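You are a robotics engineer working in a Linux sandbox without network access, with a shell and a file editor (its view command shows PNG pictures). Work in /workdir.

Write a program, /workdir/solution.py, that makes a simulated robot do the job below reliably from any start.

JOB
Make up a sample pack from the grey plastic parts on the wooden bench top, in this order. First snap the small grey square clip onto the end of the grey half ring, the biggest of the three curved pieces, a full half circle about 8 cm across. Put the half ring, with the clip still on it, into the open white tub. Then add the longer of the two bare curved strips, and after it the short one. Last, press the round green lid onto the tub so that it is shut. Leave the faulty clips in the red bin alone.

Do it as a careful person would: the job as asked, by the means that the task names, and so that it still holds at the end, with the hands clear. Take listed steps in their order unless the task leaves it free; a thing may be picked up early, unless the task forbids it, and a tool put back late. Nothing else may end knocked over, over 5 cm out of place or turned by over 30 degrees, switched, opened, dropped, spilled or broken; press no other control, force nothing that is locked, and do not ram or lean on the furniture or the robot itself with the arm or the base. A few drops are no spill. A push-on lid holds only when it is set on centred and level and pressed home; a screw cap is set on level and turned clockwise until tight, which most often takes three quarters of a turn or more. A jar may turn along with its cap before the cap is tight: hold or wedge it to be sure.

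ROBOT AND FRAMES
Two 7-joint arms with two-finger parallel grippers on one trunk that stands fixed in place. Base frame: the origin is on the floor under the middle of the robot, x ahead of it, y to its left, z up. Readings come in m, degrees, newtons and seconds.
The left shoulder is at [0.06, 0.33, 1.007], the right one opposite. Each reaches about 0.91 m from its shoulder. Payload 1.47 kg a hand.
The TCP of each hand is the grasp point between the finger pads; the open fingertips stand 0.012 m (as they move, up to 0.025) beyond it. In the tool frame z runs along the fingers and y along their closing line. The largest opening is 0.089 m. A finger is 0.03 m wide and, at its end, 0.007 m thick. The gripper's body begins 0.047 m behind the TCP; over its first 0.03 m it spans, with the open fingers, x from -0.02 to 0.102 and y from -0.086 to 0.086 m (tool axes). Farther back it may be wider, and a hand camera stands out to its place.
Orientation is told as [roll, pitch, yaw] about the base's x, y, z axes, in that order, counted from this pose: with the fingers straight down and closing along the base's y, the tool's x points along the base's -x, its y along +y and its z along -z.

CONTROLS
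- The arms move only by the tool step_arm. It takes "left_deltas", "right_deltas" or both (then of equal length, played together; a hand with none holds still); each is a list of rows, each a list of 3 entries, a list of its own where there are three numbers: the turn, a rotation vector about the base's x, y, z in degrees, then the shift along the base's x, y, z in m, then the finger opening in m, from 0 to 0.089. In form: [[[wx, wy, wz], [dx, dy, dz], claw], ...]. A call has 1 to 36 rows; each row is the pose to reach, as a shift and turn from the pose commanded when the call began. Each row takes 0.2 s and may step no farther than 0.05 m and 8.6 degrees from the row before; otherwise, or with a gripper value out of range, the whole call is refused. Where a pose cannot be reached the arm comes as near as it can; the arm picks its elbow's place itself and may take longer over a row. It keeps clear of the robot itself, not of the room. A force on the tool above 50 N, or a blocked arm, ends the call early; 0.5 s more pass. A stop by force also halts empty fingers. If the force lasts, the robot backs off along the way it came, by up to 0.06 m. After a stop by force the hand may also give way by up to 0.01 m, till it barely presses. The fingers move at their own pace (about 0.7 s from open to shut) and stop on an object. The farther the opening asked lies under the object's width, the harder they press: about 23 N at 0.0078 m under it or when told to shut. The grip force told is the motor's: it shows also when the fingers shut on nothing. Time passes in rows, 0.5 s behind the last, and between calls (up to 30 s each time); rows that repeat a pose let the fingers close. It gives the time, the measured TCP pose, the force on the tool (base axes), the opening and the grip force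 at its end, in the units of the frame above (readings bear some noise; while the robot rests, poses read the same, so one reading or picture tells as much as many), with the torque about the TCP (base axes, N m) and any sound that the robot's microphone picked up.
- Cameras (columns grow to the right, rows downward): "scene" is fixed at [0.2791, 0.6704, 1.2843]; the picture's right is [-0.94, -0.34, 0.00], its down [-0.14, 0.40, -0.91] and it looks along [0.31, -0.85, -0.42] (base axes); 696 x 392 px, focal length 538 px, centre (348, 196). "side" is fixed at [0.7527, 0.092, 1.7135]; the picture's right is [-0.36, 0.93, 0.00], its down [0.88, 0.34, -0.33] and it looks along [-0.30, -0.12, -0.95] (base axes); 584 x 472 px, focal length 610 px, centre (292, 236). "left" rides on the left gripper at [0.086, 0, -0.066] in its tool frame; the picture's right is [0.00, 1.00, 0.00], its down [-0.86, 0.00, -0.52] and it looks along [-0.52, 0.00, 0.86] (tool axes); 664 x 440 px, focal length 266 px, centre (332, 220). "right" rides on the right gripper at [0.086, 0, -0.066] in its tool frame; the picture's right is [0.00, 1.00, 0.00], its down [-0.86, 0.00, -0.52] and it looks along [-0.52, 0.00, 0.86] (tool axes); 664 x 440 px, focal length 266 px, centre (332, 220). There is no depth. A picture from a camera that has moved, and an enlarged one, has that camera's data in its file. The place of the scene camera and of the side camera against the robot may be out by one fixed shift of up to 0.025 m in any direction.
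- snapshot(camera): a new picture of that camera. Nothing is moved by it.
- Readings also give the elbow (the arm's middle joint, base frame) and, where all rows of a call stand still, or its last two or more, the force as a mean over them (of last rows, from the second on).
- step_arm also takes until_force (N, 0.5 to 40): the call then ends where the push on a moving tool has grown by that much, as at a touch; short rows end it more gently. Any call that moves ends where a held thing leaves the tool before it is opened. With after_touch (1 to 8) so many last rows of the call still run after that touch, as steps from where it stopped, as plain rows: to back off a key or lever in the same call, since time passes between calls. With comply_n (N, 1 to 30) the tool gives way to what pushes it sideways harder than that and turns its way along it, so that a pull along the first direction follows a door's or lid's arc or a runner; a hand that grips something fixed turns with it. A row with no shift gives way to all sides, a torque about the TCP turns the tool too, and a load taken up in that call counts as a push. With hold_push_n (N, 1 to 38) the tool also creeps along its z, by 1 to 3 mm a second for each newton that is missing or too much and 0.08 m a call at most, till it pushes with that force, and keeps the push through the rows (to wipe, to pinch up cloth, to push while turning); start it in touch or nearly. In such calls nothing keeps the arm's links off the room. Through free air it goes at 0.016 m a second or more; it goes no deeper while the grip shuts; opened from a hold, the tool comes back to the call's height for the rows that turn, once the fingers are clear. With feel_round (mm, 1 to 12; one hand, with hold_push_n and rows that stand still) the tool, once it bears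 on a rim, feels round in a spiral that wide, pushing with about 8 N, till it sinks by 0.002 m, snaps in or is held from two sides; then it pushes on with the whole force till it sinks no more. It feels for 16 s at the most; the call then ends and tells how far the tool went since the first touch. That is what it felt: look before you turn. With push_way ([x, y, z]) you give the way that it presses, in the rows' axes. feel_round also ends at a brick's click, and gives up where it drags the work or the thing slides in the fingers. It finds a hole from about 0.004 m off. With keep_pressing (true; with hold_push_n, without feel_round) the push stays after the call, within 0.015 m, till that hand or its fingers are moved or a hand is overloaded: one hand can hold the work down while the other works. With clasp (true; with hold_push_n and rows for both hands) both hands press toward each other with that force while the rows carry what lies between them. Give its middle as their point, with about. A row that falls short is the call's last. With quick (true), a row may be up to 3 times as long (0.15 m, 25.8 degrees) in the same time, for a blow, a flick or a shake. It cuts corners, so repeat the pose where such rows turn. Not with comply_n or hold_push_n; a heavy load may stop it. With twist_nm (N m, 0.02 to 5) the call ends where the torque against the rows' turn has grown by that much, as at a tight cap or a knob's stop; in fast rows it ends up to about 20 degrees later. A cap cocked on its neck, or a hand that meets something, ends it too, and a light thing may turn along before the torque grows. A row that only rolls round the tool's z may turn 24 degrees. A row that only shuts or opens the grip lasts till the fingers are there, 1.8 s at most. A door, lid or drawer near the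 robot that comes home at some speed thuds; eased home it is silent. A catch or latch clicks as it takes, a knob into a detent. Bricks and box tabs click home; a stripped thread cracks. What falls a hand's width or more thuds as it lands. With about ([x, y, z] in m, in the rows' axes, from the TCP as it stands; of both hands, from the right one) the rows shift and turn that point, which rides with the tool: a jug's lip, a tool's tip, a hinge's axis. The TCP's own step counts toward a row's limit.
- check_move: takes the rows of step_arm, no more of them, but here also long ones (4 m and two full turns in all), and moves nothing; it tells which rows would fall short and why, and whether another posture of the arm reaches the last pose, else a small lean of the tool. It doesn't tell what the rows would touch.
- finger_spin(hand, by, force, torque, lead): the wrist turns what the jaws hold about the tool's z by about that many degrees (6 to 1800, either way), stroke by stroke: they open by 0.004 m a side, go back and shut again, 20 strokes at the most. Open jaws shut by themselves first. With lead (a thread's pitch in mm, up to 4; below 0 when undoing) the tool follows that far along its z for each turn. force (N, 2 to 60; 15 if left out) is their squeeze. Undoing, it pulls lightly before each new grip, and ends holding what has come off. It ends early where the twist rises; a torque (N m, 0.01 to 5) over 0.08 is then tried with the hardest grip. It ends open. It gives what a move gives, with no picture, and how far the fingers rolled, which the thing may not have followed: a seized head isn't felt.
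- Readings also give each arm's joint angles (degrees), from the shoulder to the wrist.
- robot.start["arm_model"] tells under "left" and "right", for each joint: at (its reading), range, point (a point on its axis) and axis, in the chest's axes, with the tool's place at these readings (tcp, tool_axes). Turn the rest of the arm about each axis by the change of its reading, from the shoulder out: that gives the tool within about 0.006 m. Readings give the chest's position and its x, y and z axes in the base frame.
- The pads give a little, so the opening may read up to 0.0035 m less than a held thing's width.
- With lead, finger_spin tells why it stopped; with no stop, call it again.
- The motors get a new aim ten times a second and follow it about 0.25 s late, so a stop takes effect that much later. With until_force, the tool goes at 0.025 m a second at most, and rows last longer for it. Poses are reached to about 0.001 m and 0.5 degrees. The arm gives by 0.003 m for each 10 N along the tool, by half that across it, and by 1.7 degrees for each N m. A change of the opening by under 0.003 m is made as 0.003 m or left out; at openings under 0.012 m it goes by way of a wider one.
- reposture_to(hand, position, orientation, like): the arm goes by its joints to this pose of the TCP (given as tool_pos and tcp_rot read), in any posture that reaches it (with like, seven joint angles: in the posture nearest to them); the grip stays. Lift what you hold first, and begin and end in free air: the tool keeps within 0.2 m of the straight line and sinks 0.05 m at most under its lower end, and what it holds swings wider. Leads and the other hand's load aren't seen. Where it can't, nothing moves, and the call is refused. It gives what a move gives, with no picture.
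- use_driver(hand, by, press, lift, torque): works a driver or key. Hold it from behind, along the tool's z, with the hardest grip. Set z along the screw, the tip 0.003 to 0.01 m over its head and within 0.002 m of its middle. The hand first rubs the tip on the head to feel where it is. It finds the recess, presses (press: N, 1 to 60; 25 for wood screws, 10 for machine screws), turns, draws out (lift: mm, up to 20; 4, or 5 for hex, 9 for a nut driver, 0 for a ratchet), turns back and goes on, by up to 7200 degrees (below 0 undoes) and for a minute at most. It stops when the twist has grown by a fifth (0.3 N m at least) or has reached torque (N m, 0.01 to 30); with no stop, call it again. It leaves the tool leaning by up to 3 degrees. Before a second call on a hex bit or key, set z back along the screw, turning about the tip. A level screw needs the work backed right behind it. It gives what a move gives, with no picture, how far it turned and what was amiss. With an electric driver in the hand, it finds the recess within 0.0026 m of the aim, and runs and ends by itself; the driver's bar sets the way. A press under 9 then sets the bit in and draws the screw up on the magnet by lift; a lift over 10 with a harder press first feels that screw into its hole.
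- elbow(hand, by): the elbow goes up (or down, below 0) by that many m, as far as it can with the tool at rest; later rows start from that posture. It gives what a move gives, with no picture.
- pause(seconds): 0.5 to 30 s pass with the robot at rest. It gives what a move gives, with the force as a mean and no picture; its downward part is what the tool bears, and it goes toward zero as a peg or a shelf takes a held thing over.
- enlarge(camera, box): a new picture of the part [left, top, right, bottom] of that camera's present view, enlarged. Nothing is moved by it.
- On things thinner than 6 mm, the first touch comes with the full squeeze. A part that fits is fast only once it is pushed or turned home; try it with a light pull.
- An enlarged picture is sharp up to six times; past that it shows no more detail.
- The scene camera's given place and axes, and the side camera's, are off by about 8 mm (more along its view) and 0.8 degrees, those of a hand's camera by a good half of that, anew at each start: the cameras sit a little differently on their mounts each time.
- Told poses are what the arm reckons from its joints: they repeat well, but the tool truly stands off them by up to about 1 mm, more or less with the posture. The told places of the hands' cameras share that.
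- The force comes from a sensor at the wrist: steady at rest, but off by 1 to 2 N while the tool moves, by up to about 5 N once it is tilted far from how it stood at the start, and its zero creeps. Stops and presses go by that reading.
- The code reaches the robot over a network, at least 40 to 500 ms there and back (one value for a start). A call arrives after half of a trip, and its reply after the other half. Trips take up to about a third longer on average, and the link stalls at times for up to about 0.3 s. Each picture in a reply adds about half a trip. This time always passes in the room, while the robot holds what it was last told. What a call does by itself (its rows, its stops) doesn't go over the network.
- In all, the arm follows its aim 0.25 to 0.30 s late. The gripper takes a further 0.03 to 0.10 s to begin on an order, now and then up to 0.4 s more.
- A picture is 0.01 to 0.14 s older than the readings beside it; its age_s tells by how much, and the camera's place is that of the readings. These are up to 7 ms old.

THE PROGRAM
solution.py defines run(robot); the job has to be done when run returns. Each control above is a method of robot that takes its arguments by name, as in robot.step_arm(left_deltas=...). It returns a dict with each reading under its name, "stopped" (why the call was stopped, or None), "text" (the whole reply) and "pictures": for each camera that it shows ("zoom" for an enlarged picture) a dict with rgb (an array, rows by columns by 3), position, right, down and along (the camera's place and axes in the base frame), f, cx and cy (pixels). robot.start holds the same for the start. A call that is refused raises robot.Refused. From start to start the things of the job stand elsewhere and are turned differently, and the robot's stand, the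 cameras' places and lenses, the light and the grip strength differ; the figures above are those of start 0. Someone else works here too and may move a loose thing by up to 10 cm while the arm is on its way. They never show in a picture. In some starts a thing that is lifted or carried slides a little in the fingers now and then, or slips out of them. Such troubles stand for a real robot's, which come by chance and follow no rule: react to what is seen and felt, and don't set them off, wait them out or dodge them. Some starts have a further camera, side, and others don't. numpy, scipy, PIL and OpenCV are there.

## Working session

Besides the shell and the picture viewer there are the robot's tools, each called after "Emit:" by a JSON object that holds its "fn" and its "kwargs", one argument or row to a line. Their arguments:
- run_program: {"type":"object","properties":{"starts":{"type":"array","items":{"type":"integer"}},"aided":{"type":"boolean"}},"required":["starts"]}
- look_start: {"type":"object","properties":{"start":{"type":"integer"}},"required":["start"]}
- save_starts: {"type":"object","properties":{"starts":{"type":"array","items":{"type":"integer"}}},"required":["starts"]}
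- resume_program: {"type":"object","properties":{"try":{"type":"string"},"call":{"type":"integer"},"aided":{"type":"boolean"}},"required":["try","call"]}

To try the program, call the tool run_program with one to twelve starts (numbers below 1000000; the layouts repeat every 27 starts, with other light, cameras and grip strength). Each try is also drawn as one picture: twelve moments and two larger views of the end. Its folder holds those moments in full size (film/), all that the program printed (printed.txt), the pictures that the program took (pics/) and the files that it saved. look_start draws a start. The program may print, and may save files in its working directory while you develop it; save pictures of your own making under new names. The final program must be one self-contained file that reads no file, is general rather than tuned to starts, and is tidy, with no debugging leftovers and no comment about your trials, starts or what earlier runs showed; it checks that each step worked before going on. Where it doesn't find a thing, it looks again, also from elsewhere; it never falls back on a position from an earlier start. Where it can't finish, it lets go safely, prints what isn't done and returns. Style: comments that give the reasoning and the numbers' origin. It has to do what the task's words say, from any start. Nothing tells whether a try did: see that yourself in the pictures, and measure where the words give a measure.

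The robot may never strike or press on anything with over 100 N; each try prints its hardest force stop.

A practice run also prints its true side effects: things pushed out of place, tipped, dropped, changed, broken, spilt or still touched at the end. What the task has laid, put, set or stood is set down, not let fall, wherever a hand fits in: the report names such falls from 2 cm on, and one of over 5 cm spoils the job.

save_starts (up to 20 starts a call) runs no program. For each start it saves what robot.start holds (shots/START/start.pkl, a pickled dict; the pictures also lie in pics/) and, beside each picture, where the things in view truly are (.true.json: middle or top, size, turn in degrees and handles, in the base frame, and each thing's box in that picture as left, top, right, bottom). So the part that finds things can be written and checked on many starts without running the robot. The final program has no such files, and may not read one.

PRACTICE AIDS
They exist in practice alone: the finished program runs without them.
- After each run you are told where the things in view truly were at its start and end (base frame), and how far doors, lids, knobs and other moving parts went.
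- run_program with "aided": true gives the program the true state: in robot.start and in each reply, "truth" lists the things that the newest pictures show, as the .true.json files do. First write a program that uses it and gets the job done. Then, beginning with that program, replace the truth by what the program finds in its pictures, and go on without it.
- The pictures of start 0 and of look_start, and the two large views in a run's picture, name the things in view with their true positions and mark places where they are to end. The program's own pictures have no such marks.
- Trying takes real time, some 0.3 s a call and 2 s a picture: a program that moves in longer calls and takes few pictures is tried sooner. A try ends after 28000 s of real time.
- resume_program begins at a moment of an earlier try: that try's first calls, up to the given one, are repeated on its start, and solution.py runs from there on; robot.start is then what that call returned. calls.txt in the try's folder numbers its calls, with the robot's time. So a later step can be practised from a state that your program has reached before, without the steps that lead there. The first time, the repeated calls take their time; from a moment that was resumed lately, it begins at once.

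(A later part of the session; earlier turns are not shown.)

```bash
cd /workdir && sed -n 1,330p src/60_job.py
```

```text
# ---------------------------------------------------------------- grips

PAD = 0.016                                         # half the width of a finger pad
OPEN = {RING: 0.020, LONG: 0.022, SHORT: 0.022, CLIP: 0.026, TUB: 0.030}  # 6 mm and more to spare
RELEASE = 0.013                                     # the fingers go straight to no smaller opening
# The ring is held 38 degrees from its tail: far enough to leave the clip's hand room, and at an
# angle that turns much of the push along the tail into a push against a pad.
RING_GRIP = RING.frame(RING.radius * np.radians(38.0))
# The clip with its mouth at the tail's tip, in the ring's frame: its slots face outward.
MATE = Pose([RING.TAIL, 0.0, 0.0], np.column_stack([-EX, -EZ, -EY]))
RING_AND_CLIP = np.concatenate([RING.posts + EZ * RING.HIGH / 2.0, RING.posts - EZ * RING.HIGH / 2.0,
                                corners(((-0.001, -0.0022, -0.0073), (0.0145, 0.0022, 0.0073)))])


def pinch(spot, yaw, pitch=0.0):
    """Pads on the bench at a spot; leaning, they touch it with one corner, near that spot."""
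    R = downward(yaw, pitch)
    return Pose(spot - R @ [np.clip(pitch / 30.0, -0.7, 0.7) * PAD, 0.0, TIP]
                + EZ * (1.0 - min(abs(pitch) / 30.0, 0.7)) * PAD * np.sin(np.radians(abs(pitch))), R)


def proper_grips(part, pose, z):
    """The upright grips from which the job can go on, with the camera on the end that matters."""
    if part is CLIP:
        # 18 mm behind the mouth, the pads hold the side rails and leave 2 mm of the mouth free.
        at, ways = pose * Pose([-0.018, 0.0, 0.0]), (180.0,)
    else:
        # Flat pads on a curve close 2.1 mm inside it: half the bulge over their width.
        at = pose * (RING_GRIP if part is RING else part.frame(part.halfway)) * Pose([0.0, 0.0021, 0.0])
        ways = (180.0,) if part is RING else (0.0, 180.0)
    return [pinch(np.append(at.p[:2], z), heading(at.R[:, 0]) + way) for way in ways]


def rough_grips(part, pose, z):
    """Any grips, leaning too, that will do to move a part that lies too far off or hemmed in."""
    if part is CLIP:
        frames = [pose * Pose(CLIP.middle, turn(EZ, yaw)) for yaw in (0.0, 90.0)]
    else:
        frames = [pose * part.frame(part.halfway + s * part.length) * Pose([0.0, 0.001, 0.0])
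                  for s in (0.0, -0.15, 0.15, -0.3, 0.3)]
    return [pinch(np.append(at.p[:2], z), heading(at.R[:, 0]) + way, pitch)
            for at in frames for way in (0.0, 180.0) for pitch in (0.0, -15.0, 15.0, -30.0, 30.0)]


def wall_grip(foot, yaw, side):
    """A pinch on the tub's wall with the fingers leaning 35 degrees toward yaw, for a long reach.

    The pads follow the wall's slope of 5.3 degrees and take its upper 20 mm, evenly about its middle.
    """
    out = level(yaw + 90.0 * side)
    return Pose(foot + 0.048 * out - 0.0076 * level(yaw) + EZ * (TUB.HIGH + 0.010),
                turn(np.cross(EZ, out), 5.3) @ downward(yaw + 180.0, -35.0))


def deepest(load):
    """The tool's pose, from the tub's foot, that brings a load (points, tool frame) lowest in it.

    The finger links are wider than the tub. Leaning lets one of them sink in beside the load,
    and brings the ring's free end down on the floor.
    """
    best = (np.inf, None)
    offsets = np.stack(np.meshgrid(np.arange(-6, 7), np.arange(-6, 7), 0), -1).reshape(-1, 3) * 0.0015
    for roll in np.arange(-21.0, 22.0, 3.0):
        R = turn(EX, roll) @ DOWN
        points = np.concatenate([load, hand_points(RELEASE)]) @ R.T
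        centre, _ = cv2.minEnclosingCircle(np.float32(points[:len(load), :2] * 1000.0))
        shifts = offsets - np.append(centre, 0.0) / 1000.0
        out = np.linalg.norm(points[:, :2] + shifts[:, None, :2], axis=-1) + 0.0025  # margin to the wall
        floor = np.interp(out, (TUB.foot - 0.001, TUB.top - 0.001), (0.003, TUB.HIGH))
        shifts[:, 2] = (floor - points[:, 2]).max(1)
        cost = shifts[:, 2] + points[:len(load), 2].mean() + 0.05 * np.linalg.norm(offsets, axis=1)
        cost += abs(roll) * 1e-4  # 10 degrees of lean must gain a millimetre
        best = min(best, (cost.min(), Pose(shifts[cost.argmin()], R)), key=lambda pair: pair[0])
    return best[1]


def about(point, yaw):
    """A turn about the upright through a point."""
    return Pose(point, turn(EZ, yaw)) * Pose(-point)


def best(options):
    """Of tuples that begin with a score, the one with the highest."""
    return max(options, key=lambda option: option[0], default=(-1.0, None))


# ---------------------------------------------------------------- the job

# Where the hands go to look over the bench: x, y (to the hand's own side), height, yaw, pitch.
# Turning and leaning between the pictures is what lets them show how the cameras are mounted.
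SWEEP = ((0.60, 0.20, 0.17, 15, 0), (0.60, 0.15, 0.15, 90, 0),
         (0.55, 0.20, 0.16, 165, -25), (0.56, 0.20, 0.15, 50, -25))
FARTHER = ((0.55, 0.42, 0.20, 120, 0), (0.70, 0.36, 0.18, 170, -25), (0.70, 0.14, 0.18, 150, -25),
           (0.45, 0.17, 0.30, 60, 0))


class Job:
    def __init__(self, robot):
        self.rig = Rig(robot)
        self.z = self.wood = self.bench = None
        self.loose = [RING, LONG, SHORT, CLIP, TUB, LID]  # what should still be on the bench
        self.held = {}                                    # hand: (thing, its pose in the tool's frame)

    # ------------------------------------------------------------ getting about

    def above(self, hand, pose):
        """The pose raised, if need be, till the hand and its load clear everything on the bench."""
        points = hand_points(RELEASE)
        if hand in self.held:
            thing, grip = self.held[hand]
            points = np.concatenate([points, grip(thing.posts)])
        return pose.shifted(EZ * max(self.z + SAFE - pose(points)[:, 2].min(), 0.0))

    def rise(self, *hands):
        goals = {h: self.above(h, self.rig.pose(h)) for h in hands}
        goals = {h: goal for h, goal in goals.items() if not goal.near(self.rig.pose(h), 0.008, 1.0)}
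        if goals:
            self.rig.move(goals, step=0.02)

    def fly(self, hand, goal):
        """Up, across, and down only as long as nothing is touched."""
        self.rise(hand)
        self.rig.travel(hand, self.above(hand, goal))
        if not self.rig.pose(hand).near(goal, 0.003, 1.0) and not self.rig.go(hand, goal, until_force=5.0):
            raise Trouble("something is in the hand's way")

    def park(self, hand):
        goal = Pose([0.42, 0.42 * SIDE[hand], self.z + 0.22], downward(90.0 * SIDE[hand]))
        if not self.rig.pose(hand).near(goal, 0.05, 20.0):
            self.fly(hand, goal)

    def ease(self, hand, pose):
        return min(self.rig.arm[hand].ease(pose), self.rig.arm[hand].ease(self.above(hand, pose)) + 0.015)

    def nearer(self, point, hands=HANDS):
        return min(hands, key=lambda h: np.linalg.norm(point - self.rig.arm[h].shoulder))

    def free(self):
        return [h for h in HANDS if h not in self.held]

    # ------------------------------------------------------------ looking

    def sweep(self, stands):
        views = []
        self.rig.claw = dict.fromkeys(HANDS, WIDE)
        self.rise(*HANDS)
        for x, y, height, yaw, pitch in stands:
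            goals = {h: Pose([x, y * SIDE[h], self.z + height], downward(yaw * SIDE[h], pitch)) for h in HANDS}
            self.rig.move(goals)
            views += [self.rig.look(h) for h in HANDS]
        return views

    def feel_bench(self, views, z):
        """The bench's height by touch, one hand after the other on the barest wood under each."""
        grid, heights = Grid((0.50, -0.30), (0.68, 0.30), 0.003), []
        points = grid.points(z)
        bare = np.minimum(*[v.sample(woodness(v, self.wood[v.hand]) + 1.0 - past_fingers(v), points)
                            for v in views])
        room = cv2.distanceTransform(np.pad(np.uint8(bare > 0.5), 1), cv2.DIST_L2, 5)[1:-1, 1:-1]
        self.rig.claw = dict.fromkeys(HANDS, 0.0)
        for hand in HANDS:
            start = self.rig.pose(hand)
            spot = points.reshape(-1, 3)[np.argmax(room * (points[..., 1] * SIDE[hand] > 0.0))]
            touch = pinch(spot, 45.0 * SIDE[hand])
            self.rig.go(hand, touch.shifted(EZ * 0.11))
            # The pictures give the height to about 25 mm; the last part goes slowly.
            if (self.rig.go(hand, touch.shifted(EZ * 0.035), until_force=4.0)
                    and not self.rig.go(hand, touch.shifted(-EZ * 0.035), step=0.002, until_force=3.0)):
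                self.rig.rest()
                heights.append(self.rig.pose(hand).p[2] - TIP)
            self.rig.go(hand, touch.shifted(EZ * 0.14))
            self.rig.go(hand, start)
        log('touch', z, heights)  #DEV
        if not heights:
            raise Trouble("the bench top cannot be felt")
        return float(np.mean(heights) if np.ptp(heights) < 0.003 else min(heights))

    def survey(self):
        """Looks over the whole bench; the first time, also finds its height and the cameras' mounts."""
        rig = self.rig
        if self.z is None:
            rig.move({h: Pose([0.45, 0.17 * SIDE[h], rig.arm[h].shoulder[2] + 0.12], downward(0.0))
                      for h in HANDS})
            high = [rig.look(h) for h in HANDS]
            self.wood = {v.hand: wood_colour([v]) for v in high}
            self.z = self.feel_bench(high, rough_height(high, self.wood))
            views = self.sweep(SWEEP)
            self.wood = {h: wood_colour([v for v in views if v.hand == h]) for h in HANDS}
            rig.mount = calibrate(views, self.wood, self.z)
            for view in high:
                view.remount(rig.mount[view.hand])
            views += high
        else:
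            for hand in HANDS:
                self.park(hand)
            views = self.sweep(SWEEP)
        self.bench = Bench(self.z, self.wood, views, self.loose)
        if len(self.bench.place) < len(self.loose):
            self.bench = Bench(self.z, self.wood, views + self.sweep(FARTHER), self.loose)

    def vantage(self, hand, point):
        """An easy pose, turned little from the present one, that has a point in view before the fingers."""
        arm, options = self.rig.arm[hand], []
        sight = Pose(self.rig.mount[hand].p, turn(EY, -20.0))
        for yaw, lean in itertools.product(range(0, 360, 15), (0.0, 15.0, 30.0, 45.0)):
            R = turn(np.cross(point - arm.shoulder, EZ), lean) @ downward(yaw)
            pose, ray = Pose(point - R @ sight.p, R), R @ sight.R[:, 2]
            pose = pose.shifted(ray * (self.above(hand, pose).p[2] - pose.p[2]) / ray[2])
            cost = np.linalg.norm(rotvec(R @ self.rig.pose(hand).R.T)) * 2e-5 + (1.0 + ray[2]) * 0.03
            options.append((min(arm.ease(pose), 0.01) - cost, pose))
        return best(options)[1]

    def examine(self, hand, thing, stand=None):
        """Looks at a thing from above and notes where it is now; it may have been moved."""
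        for _ in range(3):
            was = self.bench.middle(thing)
            self.park(OTHER[hand])
            self.fly(hand, self.above(hand, stand) if stand else self.vantage(hand, was + EZ * thing.HIGH / 2.0))
            view = self.rig.look(hand)
            found = self.bench.find([thing], [view], (was - 0.17, was + 0.17))
            if not found:
                raise Trouble(f"the {thing.name} is no longer where it was")
            self.bench.place.update(found)
            if np.linalg.norm(self.bench.middle(thing) - was) < 0.02:
                if thing in (RING, CLIP):
                    zoomed = self.rig.zoom(hand, was, 6.0 if thing is CLIP else 2.5)
                    self.bench.place[thing] = sharpen(thing, zoomed, found[thing], self.wood[hand])
                return view
            stand = None
        raise Trouble(f"the {thing.name} does not stay in one place")

    def check_hold(self, hand):
        """Empty fingers read 0; the thinnest thing held, a strip's bulge, keeps them 3 mm apart."""
        if self.rig.opening(hand) < 0.001:
            raise Trouble(f"the {self.held.pop(hand)[0].name} is not in the fingers")

    # ------------------------------------------------------------ taking and setting down

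    def rate(self, hand, thing, grip, room):
        """The least margin, in reach, wrist roll or room round the hand; below 0 the grip is out."""
        return min(self.ease(hand, grip), room(grip(hand_points(OPEN[thing]))).min() - 0.004, 0.02)

    def take(self, hand, thing, grip):
        """Goes down on a thing from above and shuts the fingers on it."""
        rig = self.rig
        rig.claw[hand] = OPEN[thing]
        self.fly(hand, grip.shifted(EZ * 0.010))
        rig.go(hand, grip.shifted(-EZ * (0.0 if thing is TUB else 0.003)), step=0.002, until_force=3.0)
        if rig.pose(hand).p[2] > grip.p[2] + 0.003:
            raise Trouble(f"the fingers did not get down beside the {thing.name}")
        rig.grip(hand, 0.0)
        self.held[hand] = (thing, grip.inv() * self.bench.place.pop(thing))
        self.check_hold(hand)

    def set_down(self, hand, goal):
        """Lowers what a hand holds from above a pose till it stands, lets go and rises."""
        rig = self.rig
        thing, grip = self.held[hand]
        if rig.go(hand, goal.shifted(EZ * 0.008), until_force=3.0):
            rig.go(hand, goal.shifted(-EZ * 0.008), step=0.002, until_force=2.5)
        rig.grip(hand, OPEN[thing])
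        self.bench.place[thing] = Pose(np.append(rig.pose(hand).p[:2], goal.p[2]), goal.R) * grip
        del self.held[hand]
        self.rise(hand)

    def bring_near(self, part, hands):
        """Moves a part that cannot be gripped properly where it lies to where one of hands can."""
        room, pose, middle = self.bench.room(part), self.bench.place[part], self.bench.middle(part)
        spots = self.bench.spots(0.02 + np.linalg.norm(part.posts - part.middle, axis=1).max(), part)
        spots = spots[np.argsort(np.linalg.norm(spots - self.rig.arm[hands[0]].shoulder, axis=1).clip(0.62)
                                 + 0.3 * np.linalg.norm(spots - middle, axis=1) - room(spots).clip(0, 0.07))]
        margin, carrier, grip = best((self.rate(h, part, g, room) - 0.03 * (1.0 + g.R[2, 2]), h, g)
                                     for h in self.free() for g in rough_grips(part, pose, self.z))
        moves = [Pose((spot - middle) * (1, 1, 0)) * about(middle, yaw)
                 for spot in spots[:24:2] for yaw in (0, 45, -45, 90, -90, 135, -135, 180)]
        gain, move = best((min(self.rate(carrier, part, move * grip, room) + 0.01,
                               max(self.rate(h, part, g, room) for h in hands
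                                   for g in proper_grips(part, move * pose, self.z))) - 1e-5 * k, move)
                          for k, move in enumerate(moves))
        log('bring_near', part.name, carrier, margin, gain)  #DEV
        if min(margin, gain) < -0.008:
            raise Trouble(f"the {part.name} lies where the fingers cannot get at it")
        self.park(OTHER[carrier])
        self.take(carrier, part, grip)
        self.rise(carrier)
        self.rig.travel(carrier, self.above(carrier, move * grip))
        self.check_hold(carrier)
        self.set_down(carrier, move * grip)

    def best_grip(self, part, hands):
        self.bench.middle(part)
        room = self.bench.room(part)
        return best((self.rate(h, part, g, room) + 1e-3 * self.rig.arm[h].ease(g), h, g)
                    for h in hands for g in proper_grips(part, self.bench.place[part], self.z))

    def fetch(self, part, hands):
        """Picks a part up with one of these hands, and tells with which."""
        for _ in range(7):
            margin, hand, grip = self.best_grip(part, hands)
            self.rig.claw[hand] = WIDE if part is RING else OPEN[part]
            if margin < 0.0:
                self.examine(self.nearer(self.bench.middle(part), self.free()), part)
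                if self.best_grip(part, hands)[0] < 0.0:
                    self.bring_near(part, hands)
                continue
            self.examine(hand, part, grip)
            margin, taker, fresh = self.best_grip(part, hands)
            if margin < 0.0 or taker != hand or not fresh.near(grip, 0.025, 50.0):
                continue
            if part is CLIP:
                # Only from low down does the camera see into the mouth.
                self.fly(hand, fresh.shifted(EZ * 0.012))
                view = self.rig.zoom(hand, self.bench.middle(CLIP))
                self.bench.place[CLIP] = sharpen(CLIP, view, self.bench.place[CLIP], self.wood[hand])
                grip, fresh = fresh, self.best_grip(part, [hand])[2]
                if not fresh.near(grip, 0.005, 10.0):
                    continue
            self.take(hand, part, fresh)
            self.rise(hand)
            self.check_hold(hand)
            return hand
        raise Trouble(f"no grip on the {part.name} was found")

    # ------------------------------------------------------------ the tub

    def tub_margins(self, spots):
        """How well the tub would stand at each spot: in reach of both hands, and in nobody's way."""
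        bench = self.bench
```

```bash
cd /workdir && sed -n '331,$p' src/60_job.py; cat src/90_dev.py e5.py lg.sh off.py show.py
```

```text
        margins = [bench.room(TUB)(spots) - TUB.top - 0.015, bench.at(bench.inland, spots) - TUB.foot - 0.015]
        margins += [self.rig.arm[h].spare(pinch(spot + EZ * 0.1, 0.0)) for h in HANDS for spot in spots]
        margins[2:] = np.reshape(margins[2:], (2, -1))
        for part in (RING, CLIP, LONG, SHORT):
            if part in bench.place:
                points = proper_grips(part, bench.place[part], self.z)[0](hand_points(OPEN[part]))
                points = points[points[:, 2] < self.z + TUB.HIGH + 0.005, :2]
                margins.append(np.linalg.norm(spots[:, None, :2] - points, axis=-1).min(1) - TUB.top - 0.01)
        if LID in bench.place:
            margins.append(np.linalg.norm(spots - bench.middle(LID), axis=1) - 0.2)
        return np.min(margins, 0)

    def way_round(self, start, end):
        """A point to go by, and how high to lift, to carry the tub low past what stands between."""
        high = cv2.dilate(self.bench.heights(TUB), np.ones((5, 5), np.uint8))
        vias = np.concatenate([[(start + end) / 2.0], self.bench.spots(TUB.top, TUB)])
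        lifts, lengths = np.zeros((2, len(vias)))
        for a, b in ((start, vias), (vias, end)):
            length = np.linalg.norm(b - a, axis=1)
            ahead = (b - a) / np.maximum(length, 1e-6)[:, None]
            for share, angle in itertools.product(np.linspace(0.0, 1.0, 30), range(-80, 81, 20)):
                front = a + share * (b - a) + TUB.top * ahead @ turn(EZ, angle)
                lifts = np.maximum(lifts, self.bench.at(high, front))
            lengths += length
        k = np.argmin(lengths + 5.0 * lifts)
        return vias[k], lifts[k] + 0.015

    def move_tub(self):
        """Brings the tub, by a pinch on its wall, to the best spot, unless it stands well enough."""
        rig, spots = self.rig, self.bench.spots(TUB.top, TUB)
        for examined in (False, True):
            foot = self.bench.middle(TUB)
            here, margins = self.tub_margins(foot[None])[0], self.tub_margins(spots)
            k = np.argmax(np.minimum(margins, 0.025) - 0.01 * np.linalg.norm(spots - foot, axis=1))
            log('tub', here, margins[k], spots[k])  #DEV
            if here > min(0.0, margins[k] - 0.015):
                return
            if not examined:
                self.examine(self.nearer(foot, self.free()), TUB)
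        room, way = self.bench.room(TUB), spots[k] - foot
        grips = [(h, wall_grip(foot, heading(foot - rig.arm[h].shoulder) + swivel, side))
                 for h in self.free() for swivel in (0, -15, 15, -30, 30) for side in (-1, 1)]
        margin, hand, grip = best((min(self.ease(h, g), self.ease(h, g.shifted(way)), 0.03) - 1e-4 * n, h, g)
                                  for n, (h, g) in enumerate(grips))
        if margin < -0.005:
            raise Trouble("the tub is out of reach")
        via, lift = self.way_round(foot, spots[k])
        log('carry', hand, margin, via, lift)  #DEV
        self.park(OTHER[hand])
        self.take(hand, TUB, grip)
        for point in (foot, via, spots[k]):
            if not rig.go(hand, grip.shifted(point - foot + EZ * lift), step=0.02):
                raise Trouble("the tub met something on its way")
            self.check_hold(hand)
        self.set_down(hand, grip.shifted(way))

    # ------------------------------------------------------------ snapping the clip on

    def measure_in_hand(self, hand):
        """Finds how the ring or the clip sits in the fingers, where it may have slid."""
        part, grip = self.held[hand]
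        self.check_hold(hand)
        tool = self.rig.pose(hand)
        if part is RING:
            view, until = self.rig.zoom(hand, (tool * grip)([0.005, 0.0, 0.0]), 4.0), 0.004
            # It can slide along its curve, up or down, and turn about the closing line.
            pose = best_of([view], RING, view.tool * grip, (0, 0, 7, 0, 12, 10), (1, 1, 0.5, 1, 3, 0.7),
                           Pose(RING.centre, RING_GRIP.R), until)
            pose, share = fit([view], RING, pose, [1, 1, 1, 1, 3, 2], until)
        else:
            view = self.rig.zoom(hand, (tool * grip)(CLIP.middle), 5.0)
            # Along the line of sight only its size tells, so coarse steps will do that way.
            eye = (view.tool * grip).inv()(view.camera.p) - CLIP.middle
            pivot = Pose(CLIP.middle, turn(EY, np.degrees(np.arctan2(eye[0], eye[2]))))
            pose = best_of([view], CLIP, view.tool * grip, (7, 0.6, 6, 0, 12, 0), (0.25, 0.3, 2, 1, 4, 1), pivot)
            pose, share = fit([view], CLIP, pose, [3, 1, 3, 0.7, 5, 0.7])
        log('in hand', part.name, share, ps(grip.inv() * view.tool.inv() * pose))  #DEV
        if share < 0.6:
            raise Trouble(f"the {part.name} does not sit well in the fingers")
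        self.held[hand] = (part, view.tool.inv() * pose)
        return pose

    def junction(self, ring_hand):
        """Where to hold the ring so that the hands meet in a V, with bare wood behind the tail."""
        hands = (ring_hand, OTHER[ring_hand])
        mounts = (self.held[hands[0]][1].inv(), MATE * self.held[hands[1]][1].inv())
        room, options = self.bench.room(), []
        for x, y, swivel in itertools.product(np.arange(0.52, 0.72, 0.03), np.arange(-0.12, 0.13, 0.03),
                                              range(-40, 41, 10)):
            across = level(90.0 * SIDE[ring_hand] + swivel)
            inward, up = unit(across - EZ), unit(across + EZ) * -np.sign(mounts[0].R[2, 2])
            ring = Pose([x, y, self.z + 0.085], np.column_stack([np.cross(inward, up), inward, up]))
            margins = [room(ring(RING.posts)).min() - 0.02]
            for hand, mount in zip(hands, mounts):
                tool = ring * mount
                ray = ring.p - (tool * self.rig.mount[hand]).p
                behind = ring.p + np.linspace(0.0, -0.085 / ray[2], 8)[:, None] * ray
                margins += [self.rig.arm[hand].ease(tool) - 0.005, room(tool(hand_points(RELEASE)[::3])).min() - 0.02,
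                            max(min(room(behind).min(), self.bench.at(self.bench.inland, behind[-1:])[0]), 0.002)]
            options.append((min(*margins, 0.025) - 2e-5 * abs(swivel) - 0.01 * abs(y), ring))
        margin, ring = best(options)
        log('junction', margin, ps(ring))  #DEV
        if margin < -0.01:
            raise Trouble("the hands have no room to meet")
        return ring

    def sight_tail(self, ring_hand):
        """The clip's pose at the tail's tip, as the clip's own camera sees the tail from two places.

        Measured so, the two arms' errors against each other drop out.
        """
        hand, views = OTHER[ring_hand], []
        ring = self.measure_in_hand(ring_hand)
        self.fly(hand, ring * MATE * Pose([-0.06, 0.0, 0.0]) * self.held[hand][1].inv())
        self.measure_in_hand(hand)
        for gap in (0.06, 0.008):
            self.rig.go(hand, ring * MATE * Pose([-gap, 0.0, 0.0]) * self.held[hand][1].inv(), step=0.02)
            views.append(self.rig.zoom(hand, ring([0.008, 0.0, 0.0])))
        seen = best_of(views, RING, ring, (4, 4, 4, 0, 0, 0), (0.33,) * 6, until=-0.002)
        seen, share = fit(views, RING, seen, [3, 3, 3, 0.5, 3, 0.5], -0.002)
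        log('tail', share, ps(ring.inv() * seen))  #DEV
        if share < 0.6:
            raise Trouble("the half ring's end is not to be seen")
        return seen * MATE

    def push_on(self, ring_hand, aim):
        """Slides the clip over the tail and presses it home; true if it snapped and holds."""
        rig, hand = self.rig, OTHER[ring_hand]
        mount, way, up = self.held[hand][1].inv(), aim.R[:, 0], aim.R[:, 2]
        rig.settle(hand, aim * Pose([-0.003, 0.0, 0.0]) * mount)
        rig.rest()
        idle, ring_at, heard = rig.force(hand), rig.pose(ring_hand).p, len(rig.sounds)

        def depth():
            log('  at', ((aim.inv() * rig.pose(hand) * mount.inv()).p * 1e3 - aim.R.T @ (rig.pose(ring_hand).p - ring_at) * 1e3).round(1), ((rig.force(hand) - idle) @ aim.R).round(1))  #DEV
            return ((rig.pose(hand) * mount.inv()).p - aim.p - rig.pose(ring_hand).p + ring_at) @ way

        def snapped():
            return any("snap" in sound or "click" in sound for sound in rig.sounds[heard:])

        def relax():
            for _ in range(3):
                rig.rest()
                load = rig.force(hand) - idle
                if np.linalg.norm(load) < 1.2:
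                    break
                rig.shift(hand, load * 0.0007, step=0.002)  # the two arms give 0.8 mm a newton

        depth()  #DEV
        rig.go(hand, aim * Pose([0.003, 0.0, 0.0]) * mount, step=0.001, until_force=3.0)
        if depth() < 0.0015:
            return False
        # The clip's floor begins 3.5 mm in, with an edge that stops the tail unless it runs along
        # the slotted plate.
        rig.shift(hand, -0.003 * up, step=0.001)
        rig.shift(hand, 0.008 * way, step=0.001, until_force=6.0)
        if depth() < 0.006:
            return False
        rig.shift(hand, 0.002 * up, step=0.001)
        for push in (8, 11, 14, 17, 20, 24, 28, 33, 38):
            if snapped() or depth() > 0.017:  # deeper than the clip is long: something slides
                break
            rig.call("step_arm", **{hand + "_deltas": [[[0, 0, 0], [0, 0, 0], 0.0]] * 8},
                     hold_push_n=push, push_way=way.tolist())
        depth()  #DEV
        relax()
        depth()  #DEV
        # The weakest fit takes 5 N to pull off, so 2.5 N try it without harm.
        holds = snapped() and not rig.shift(hand, -0.007 * way, step=0.0005, until_force=2.5)
        depth()  #DEV
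        relax()
        return holds

    def snap_clip(self):
        rig = self.rig
        self.move_tub()
        ring_hand = "left" if self.bench.middle(RING)[1] > self.bench.middle(CLIP)[1] else "right"
        hand = OTHER[ring_hand]
        self.fetch(RING, [ring_hand])
        self.fetch(CLIP, [hand])
        self.park(hand)
        self.fly(ring_hand, self.junction(ring_hand) * self.held[ring_hand][1].inv())
        # Depth along the camera's line of sight is known least well, so further tries vary that.
        for offset in (0.0003, -0.0006, 0.0011):
            aim = self.sight_tail(ring_hand) * Pose([0.0, 0.0, offset])
            if self.push_on(ring_hand, aim):
                self.loose.remove(CLIP)
                del self.held[hand]
                rig.grip(hand, OPEN[CLIP])
                rig.shift(hand, 0.05 * aim.R[:, 2], step=0.01)
                self.park(hand)
                return
            rig.shift(hand, -0.025 * aim.R[:, 0], step=0.005)
        raise Trouble("the clip did not snap on")

    # ------------------------------------------------------------ packing

    def over_tub(self, hand, deep):
        """The easiest of the poses round the tub's axis that are like deep."""
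        foot, now = self.bench.middle(TUB), self.rig.pose(hand)
        poses = [Pose(foot, turn(EZ, yaw)) * deep for yaw in range(0, 360, 10)]
        return best((min(self.ease(hand, pose), 0.02) - 2e-5 * np.linalg.norm(rotvec(pose.R @ now.R.T)), pose)
                    for pose in poses)

    def pack(self, part):
        rig = self.rig
        hand = next((h for h in self.held if self.held[h][0] is part), None)
        if hand is None:
            self.move_tub()
            hand = self.fetch(part, HANDS)
        for _ in range(3):
            if part is RING:
                self.measure_in_hand(hand)
            deep = deepest(self.held[hand][1](RING_AND_CLIP if part is RING else part.posts))
            margin, goal = self.over_tub(hand, deep)
            log('deep', ps(deep), margin)  #DEV
            if margin < -0.003:
                self.move_tub()
                continue
            was = self.bench.middle(TUB)
            self.examine(hand, TUB, goal)
            goal = goal.shifted(self.bench.middle(TUB) - was)
            if self.ease(hand, goal) > -0.005:
                break
        else:
            raise Trouble("the tub is out of reach")
        self.check_hold(hand)
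        rig.travel(hand, self.above(hand, goal))
        if rig.go(hand, goal.shifted(EZ * 0.006), until_force=3.0):
            rig.go(hand, goal.shifted(-EZ * 0.010), step=0.002, until_force=2.0)
        log('short by', rig.pose(hand).p - goal.p)  #DEV
        if rig.pose(hand).p[2] > goal.p[2] + 0.016:
            raise Trouble(f"the {part.name} did not go down into the tub")
        rig.grip(hand, RELEASE)
        del self.held[hand]
        self.rise(hand)
        self.loose.remove(part)
        rig.claw[hand] = WIDE
        self.examine(hand, TUB)
        rig.zoom(hand, self.bench.middle(TUB), 2.5)


import pickle  #DEV
DBG = dict(n=0, v=0, views=[])


def log(*a):
    print('[%d]' % DBG['n'], *[np.round(x, 4) if isinstance(x, (np.ndarray, float)) else x for x in a], file=open('log.txt', 'a'))


def debug_call(rig, control, arguments, reply):
    DBG['n'] += 1
    if control in ('snapshot', 'enlarge', 'pause') and not reply['text'].count('heard'):
        return
    hs = [h for h in HANDS if h + '_deltas' in arguments or arguments.get('hand') == h] or HANDS
    extra = [l for l in reply['text'].split('\n') if not l.startswith(('left_', 'right_', 'chest', 't:', 'stopped')) and 'joints allow' not in l]
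    n = rig.now
    opts = {k: (np.round(v, 3).tolist() if not isinstance(v, str) else v) for k, v in arguments.items() if not k.endswith('deltas') and k not in ('like', 'hand', 'position', 'orientation')}
    print('   #%d t%.0f %s' % (DBG['n'], n['t'], control[:5]), opts or '', ' | '.join('%s %s %s F%s op%.4f/%.0f q%s' % (h[0], n[h + '_tool_pos'], n[h + '_tcp_rot'], n[h + '_wrist_force'], n[h + '_opening'], n[h + '_grasp_force'], [int(q) for q in n[h + '_joint angles']]) for h in hs), ('STOP ' + reply['stopped'][:110]) if reply.get('stopped') else '', extra or '', file=open('log.txt', 'a'))


def debug_view(view):
    view.n = DBG['n']
    d = dict(view.__dict__)
    for k, v in list(d.items()):
        if isinstance(v, Pose):
            d[k] = ('pose', v.p, v.R)
    d['rgb'] = cv2.imencode('.png', view.rgb)[1]
    pickle.dump(d, open('view_%03d.pkl' % DBG['n'], 'wb'))


def debug_resume(robot, start):
    st = pickle.load(open('/workdir/shots/%d/start.pkl' % start, 'rb'))
    class Rb:
        start = st
        def __getattr__(s, k): return getattr(robot, k)
    rig = Rig(Rb()); rig.still = False; rig.rest()
    return rig


def debug_map(name, image):
    DBG[name] = image


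def ps(P):
    return '%s %s' % ((P.p * 1e3).round(1).tolist(), rotvec(P.R).round(1).tolist())


def run(robot):
    job = Job(robot); DBG['quiet']=True
    try:
        job.survey(); job.snap_clip()
        for p in (RING,LONG,SHORT): job.pack(p)
    except Trouble as t: log('TROUBLE',t)
#!/bin/bash
# lg.sh RUN [all]  : the notes of a try
for d in /workdir/runs/$1*; do echo "== $d"; if [ -n "$2" ]; then cat $d/log.txt; else grep -v '^   #' $d/log.txt | grep -v '\] find' ; grep -h -o "^   #[0-9]* \|heard[^']*" $d/log.txt | grep -B1 heard | tr '\n' ' '; echo; fi; cat $d/printed.txt; done
import glob,pickle,sys,time
src=''.join(open(f).read() for f in sorted(glob.glob('/workdir/src/*.py')))
exec(compile(src,'all','exec'))
open('/tmp/all.py','w').write(src)
from mont import mont
def lv(f):
    d=pickle.load(open(f,'rb')); v=View.__new__(View)
    for k,x in d.items():
        if isinstance(x,tuple) and x and x[0]=='pose': x=Pose(x[1],x[2])
        setattr(v,k,x)
    v.rgb=cv2.imdecode(v.rgb,1); return v
def lvs(d): return [lv(f) for f in sorted(glob.glob(d+'/view_*.pkl'))]
np.set_printoptions(suppress=True,linewidth=200)
def g8(a,lo,hi): return np.clip((a-lo)/(hi-lo)*255,0,255).astype(np.uint8)
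def gm(v,g=0.6): return np.ascontiguousarray((255*(v.rgb[:,:,::-1]/255.)**g).astype(np.uint8))
def draw(v,items,k=1,im=None):
    im=cv2.resize(gm(v),None,fx=k,fy=k,interpolation=cv2.INTER_CUBIC) if im is None else im
    for part,pose,until in items:
        for p in v.project(pose(seen_edges(v,part,pose,until)[0])):
            if abs(p).max()<5000: cv2.circle(im,tuple(np.int32(((p+0.5)*k-0.5)*16)),int(12*k),(0,0,255),-1,cv2.LINE_AA,4)
    return im
from off import *
d=sorted(glob.glob('runs/%s*'%sys.argv[1]))[0]
V=lvs(d); a=sys.argv[2:]
if a and ':' in a[0]: V=V[slice(*[int(x) if x else None for x in a[0].split(':')])]
elif a: V=[v for v in V if str(v.n) in a[0].split(',')]
cols=int(a[1]) if len(a)>1 else 4
mont([gm(v,0.7) for v in V],'v/a.png',cols,min(1,2.4/cols),[v.n for v in V])
```

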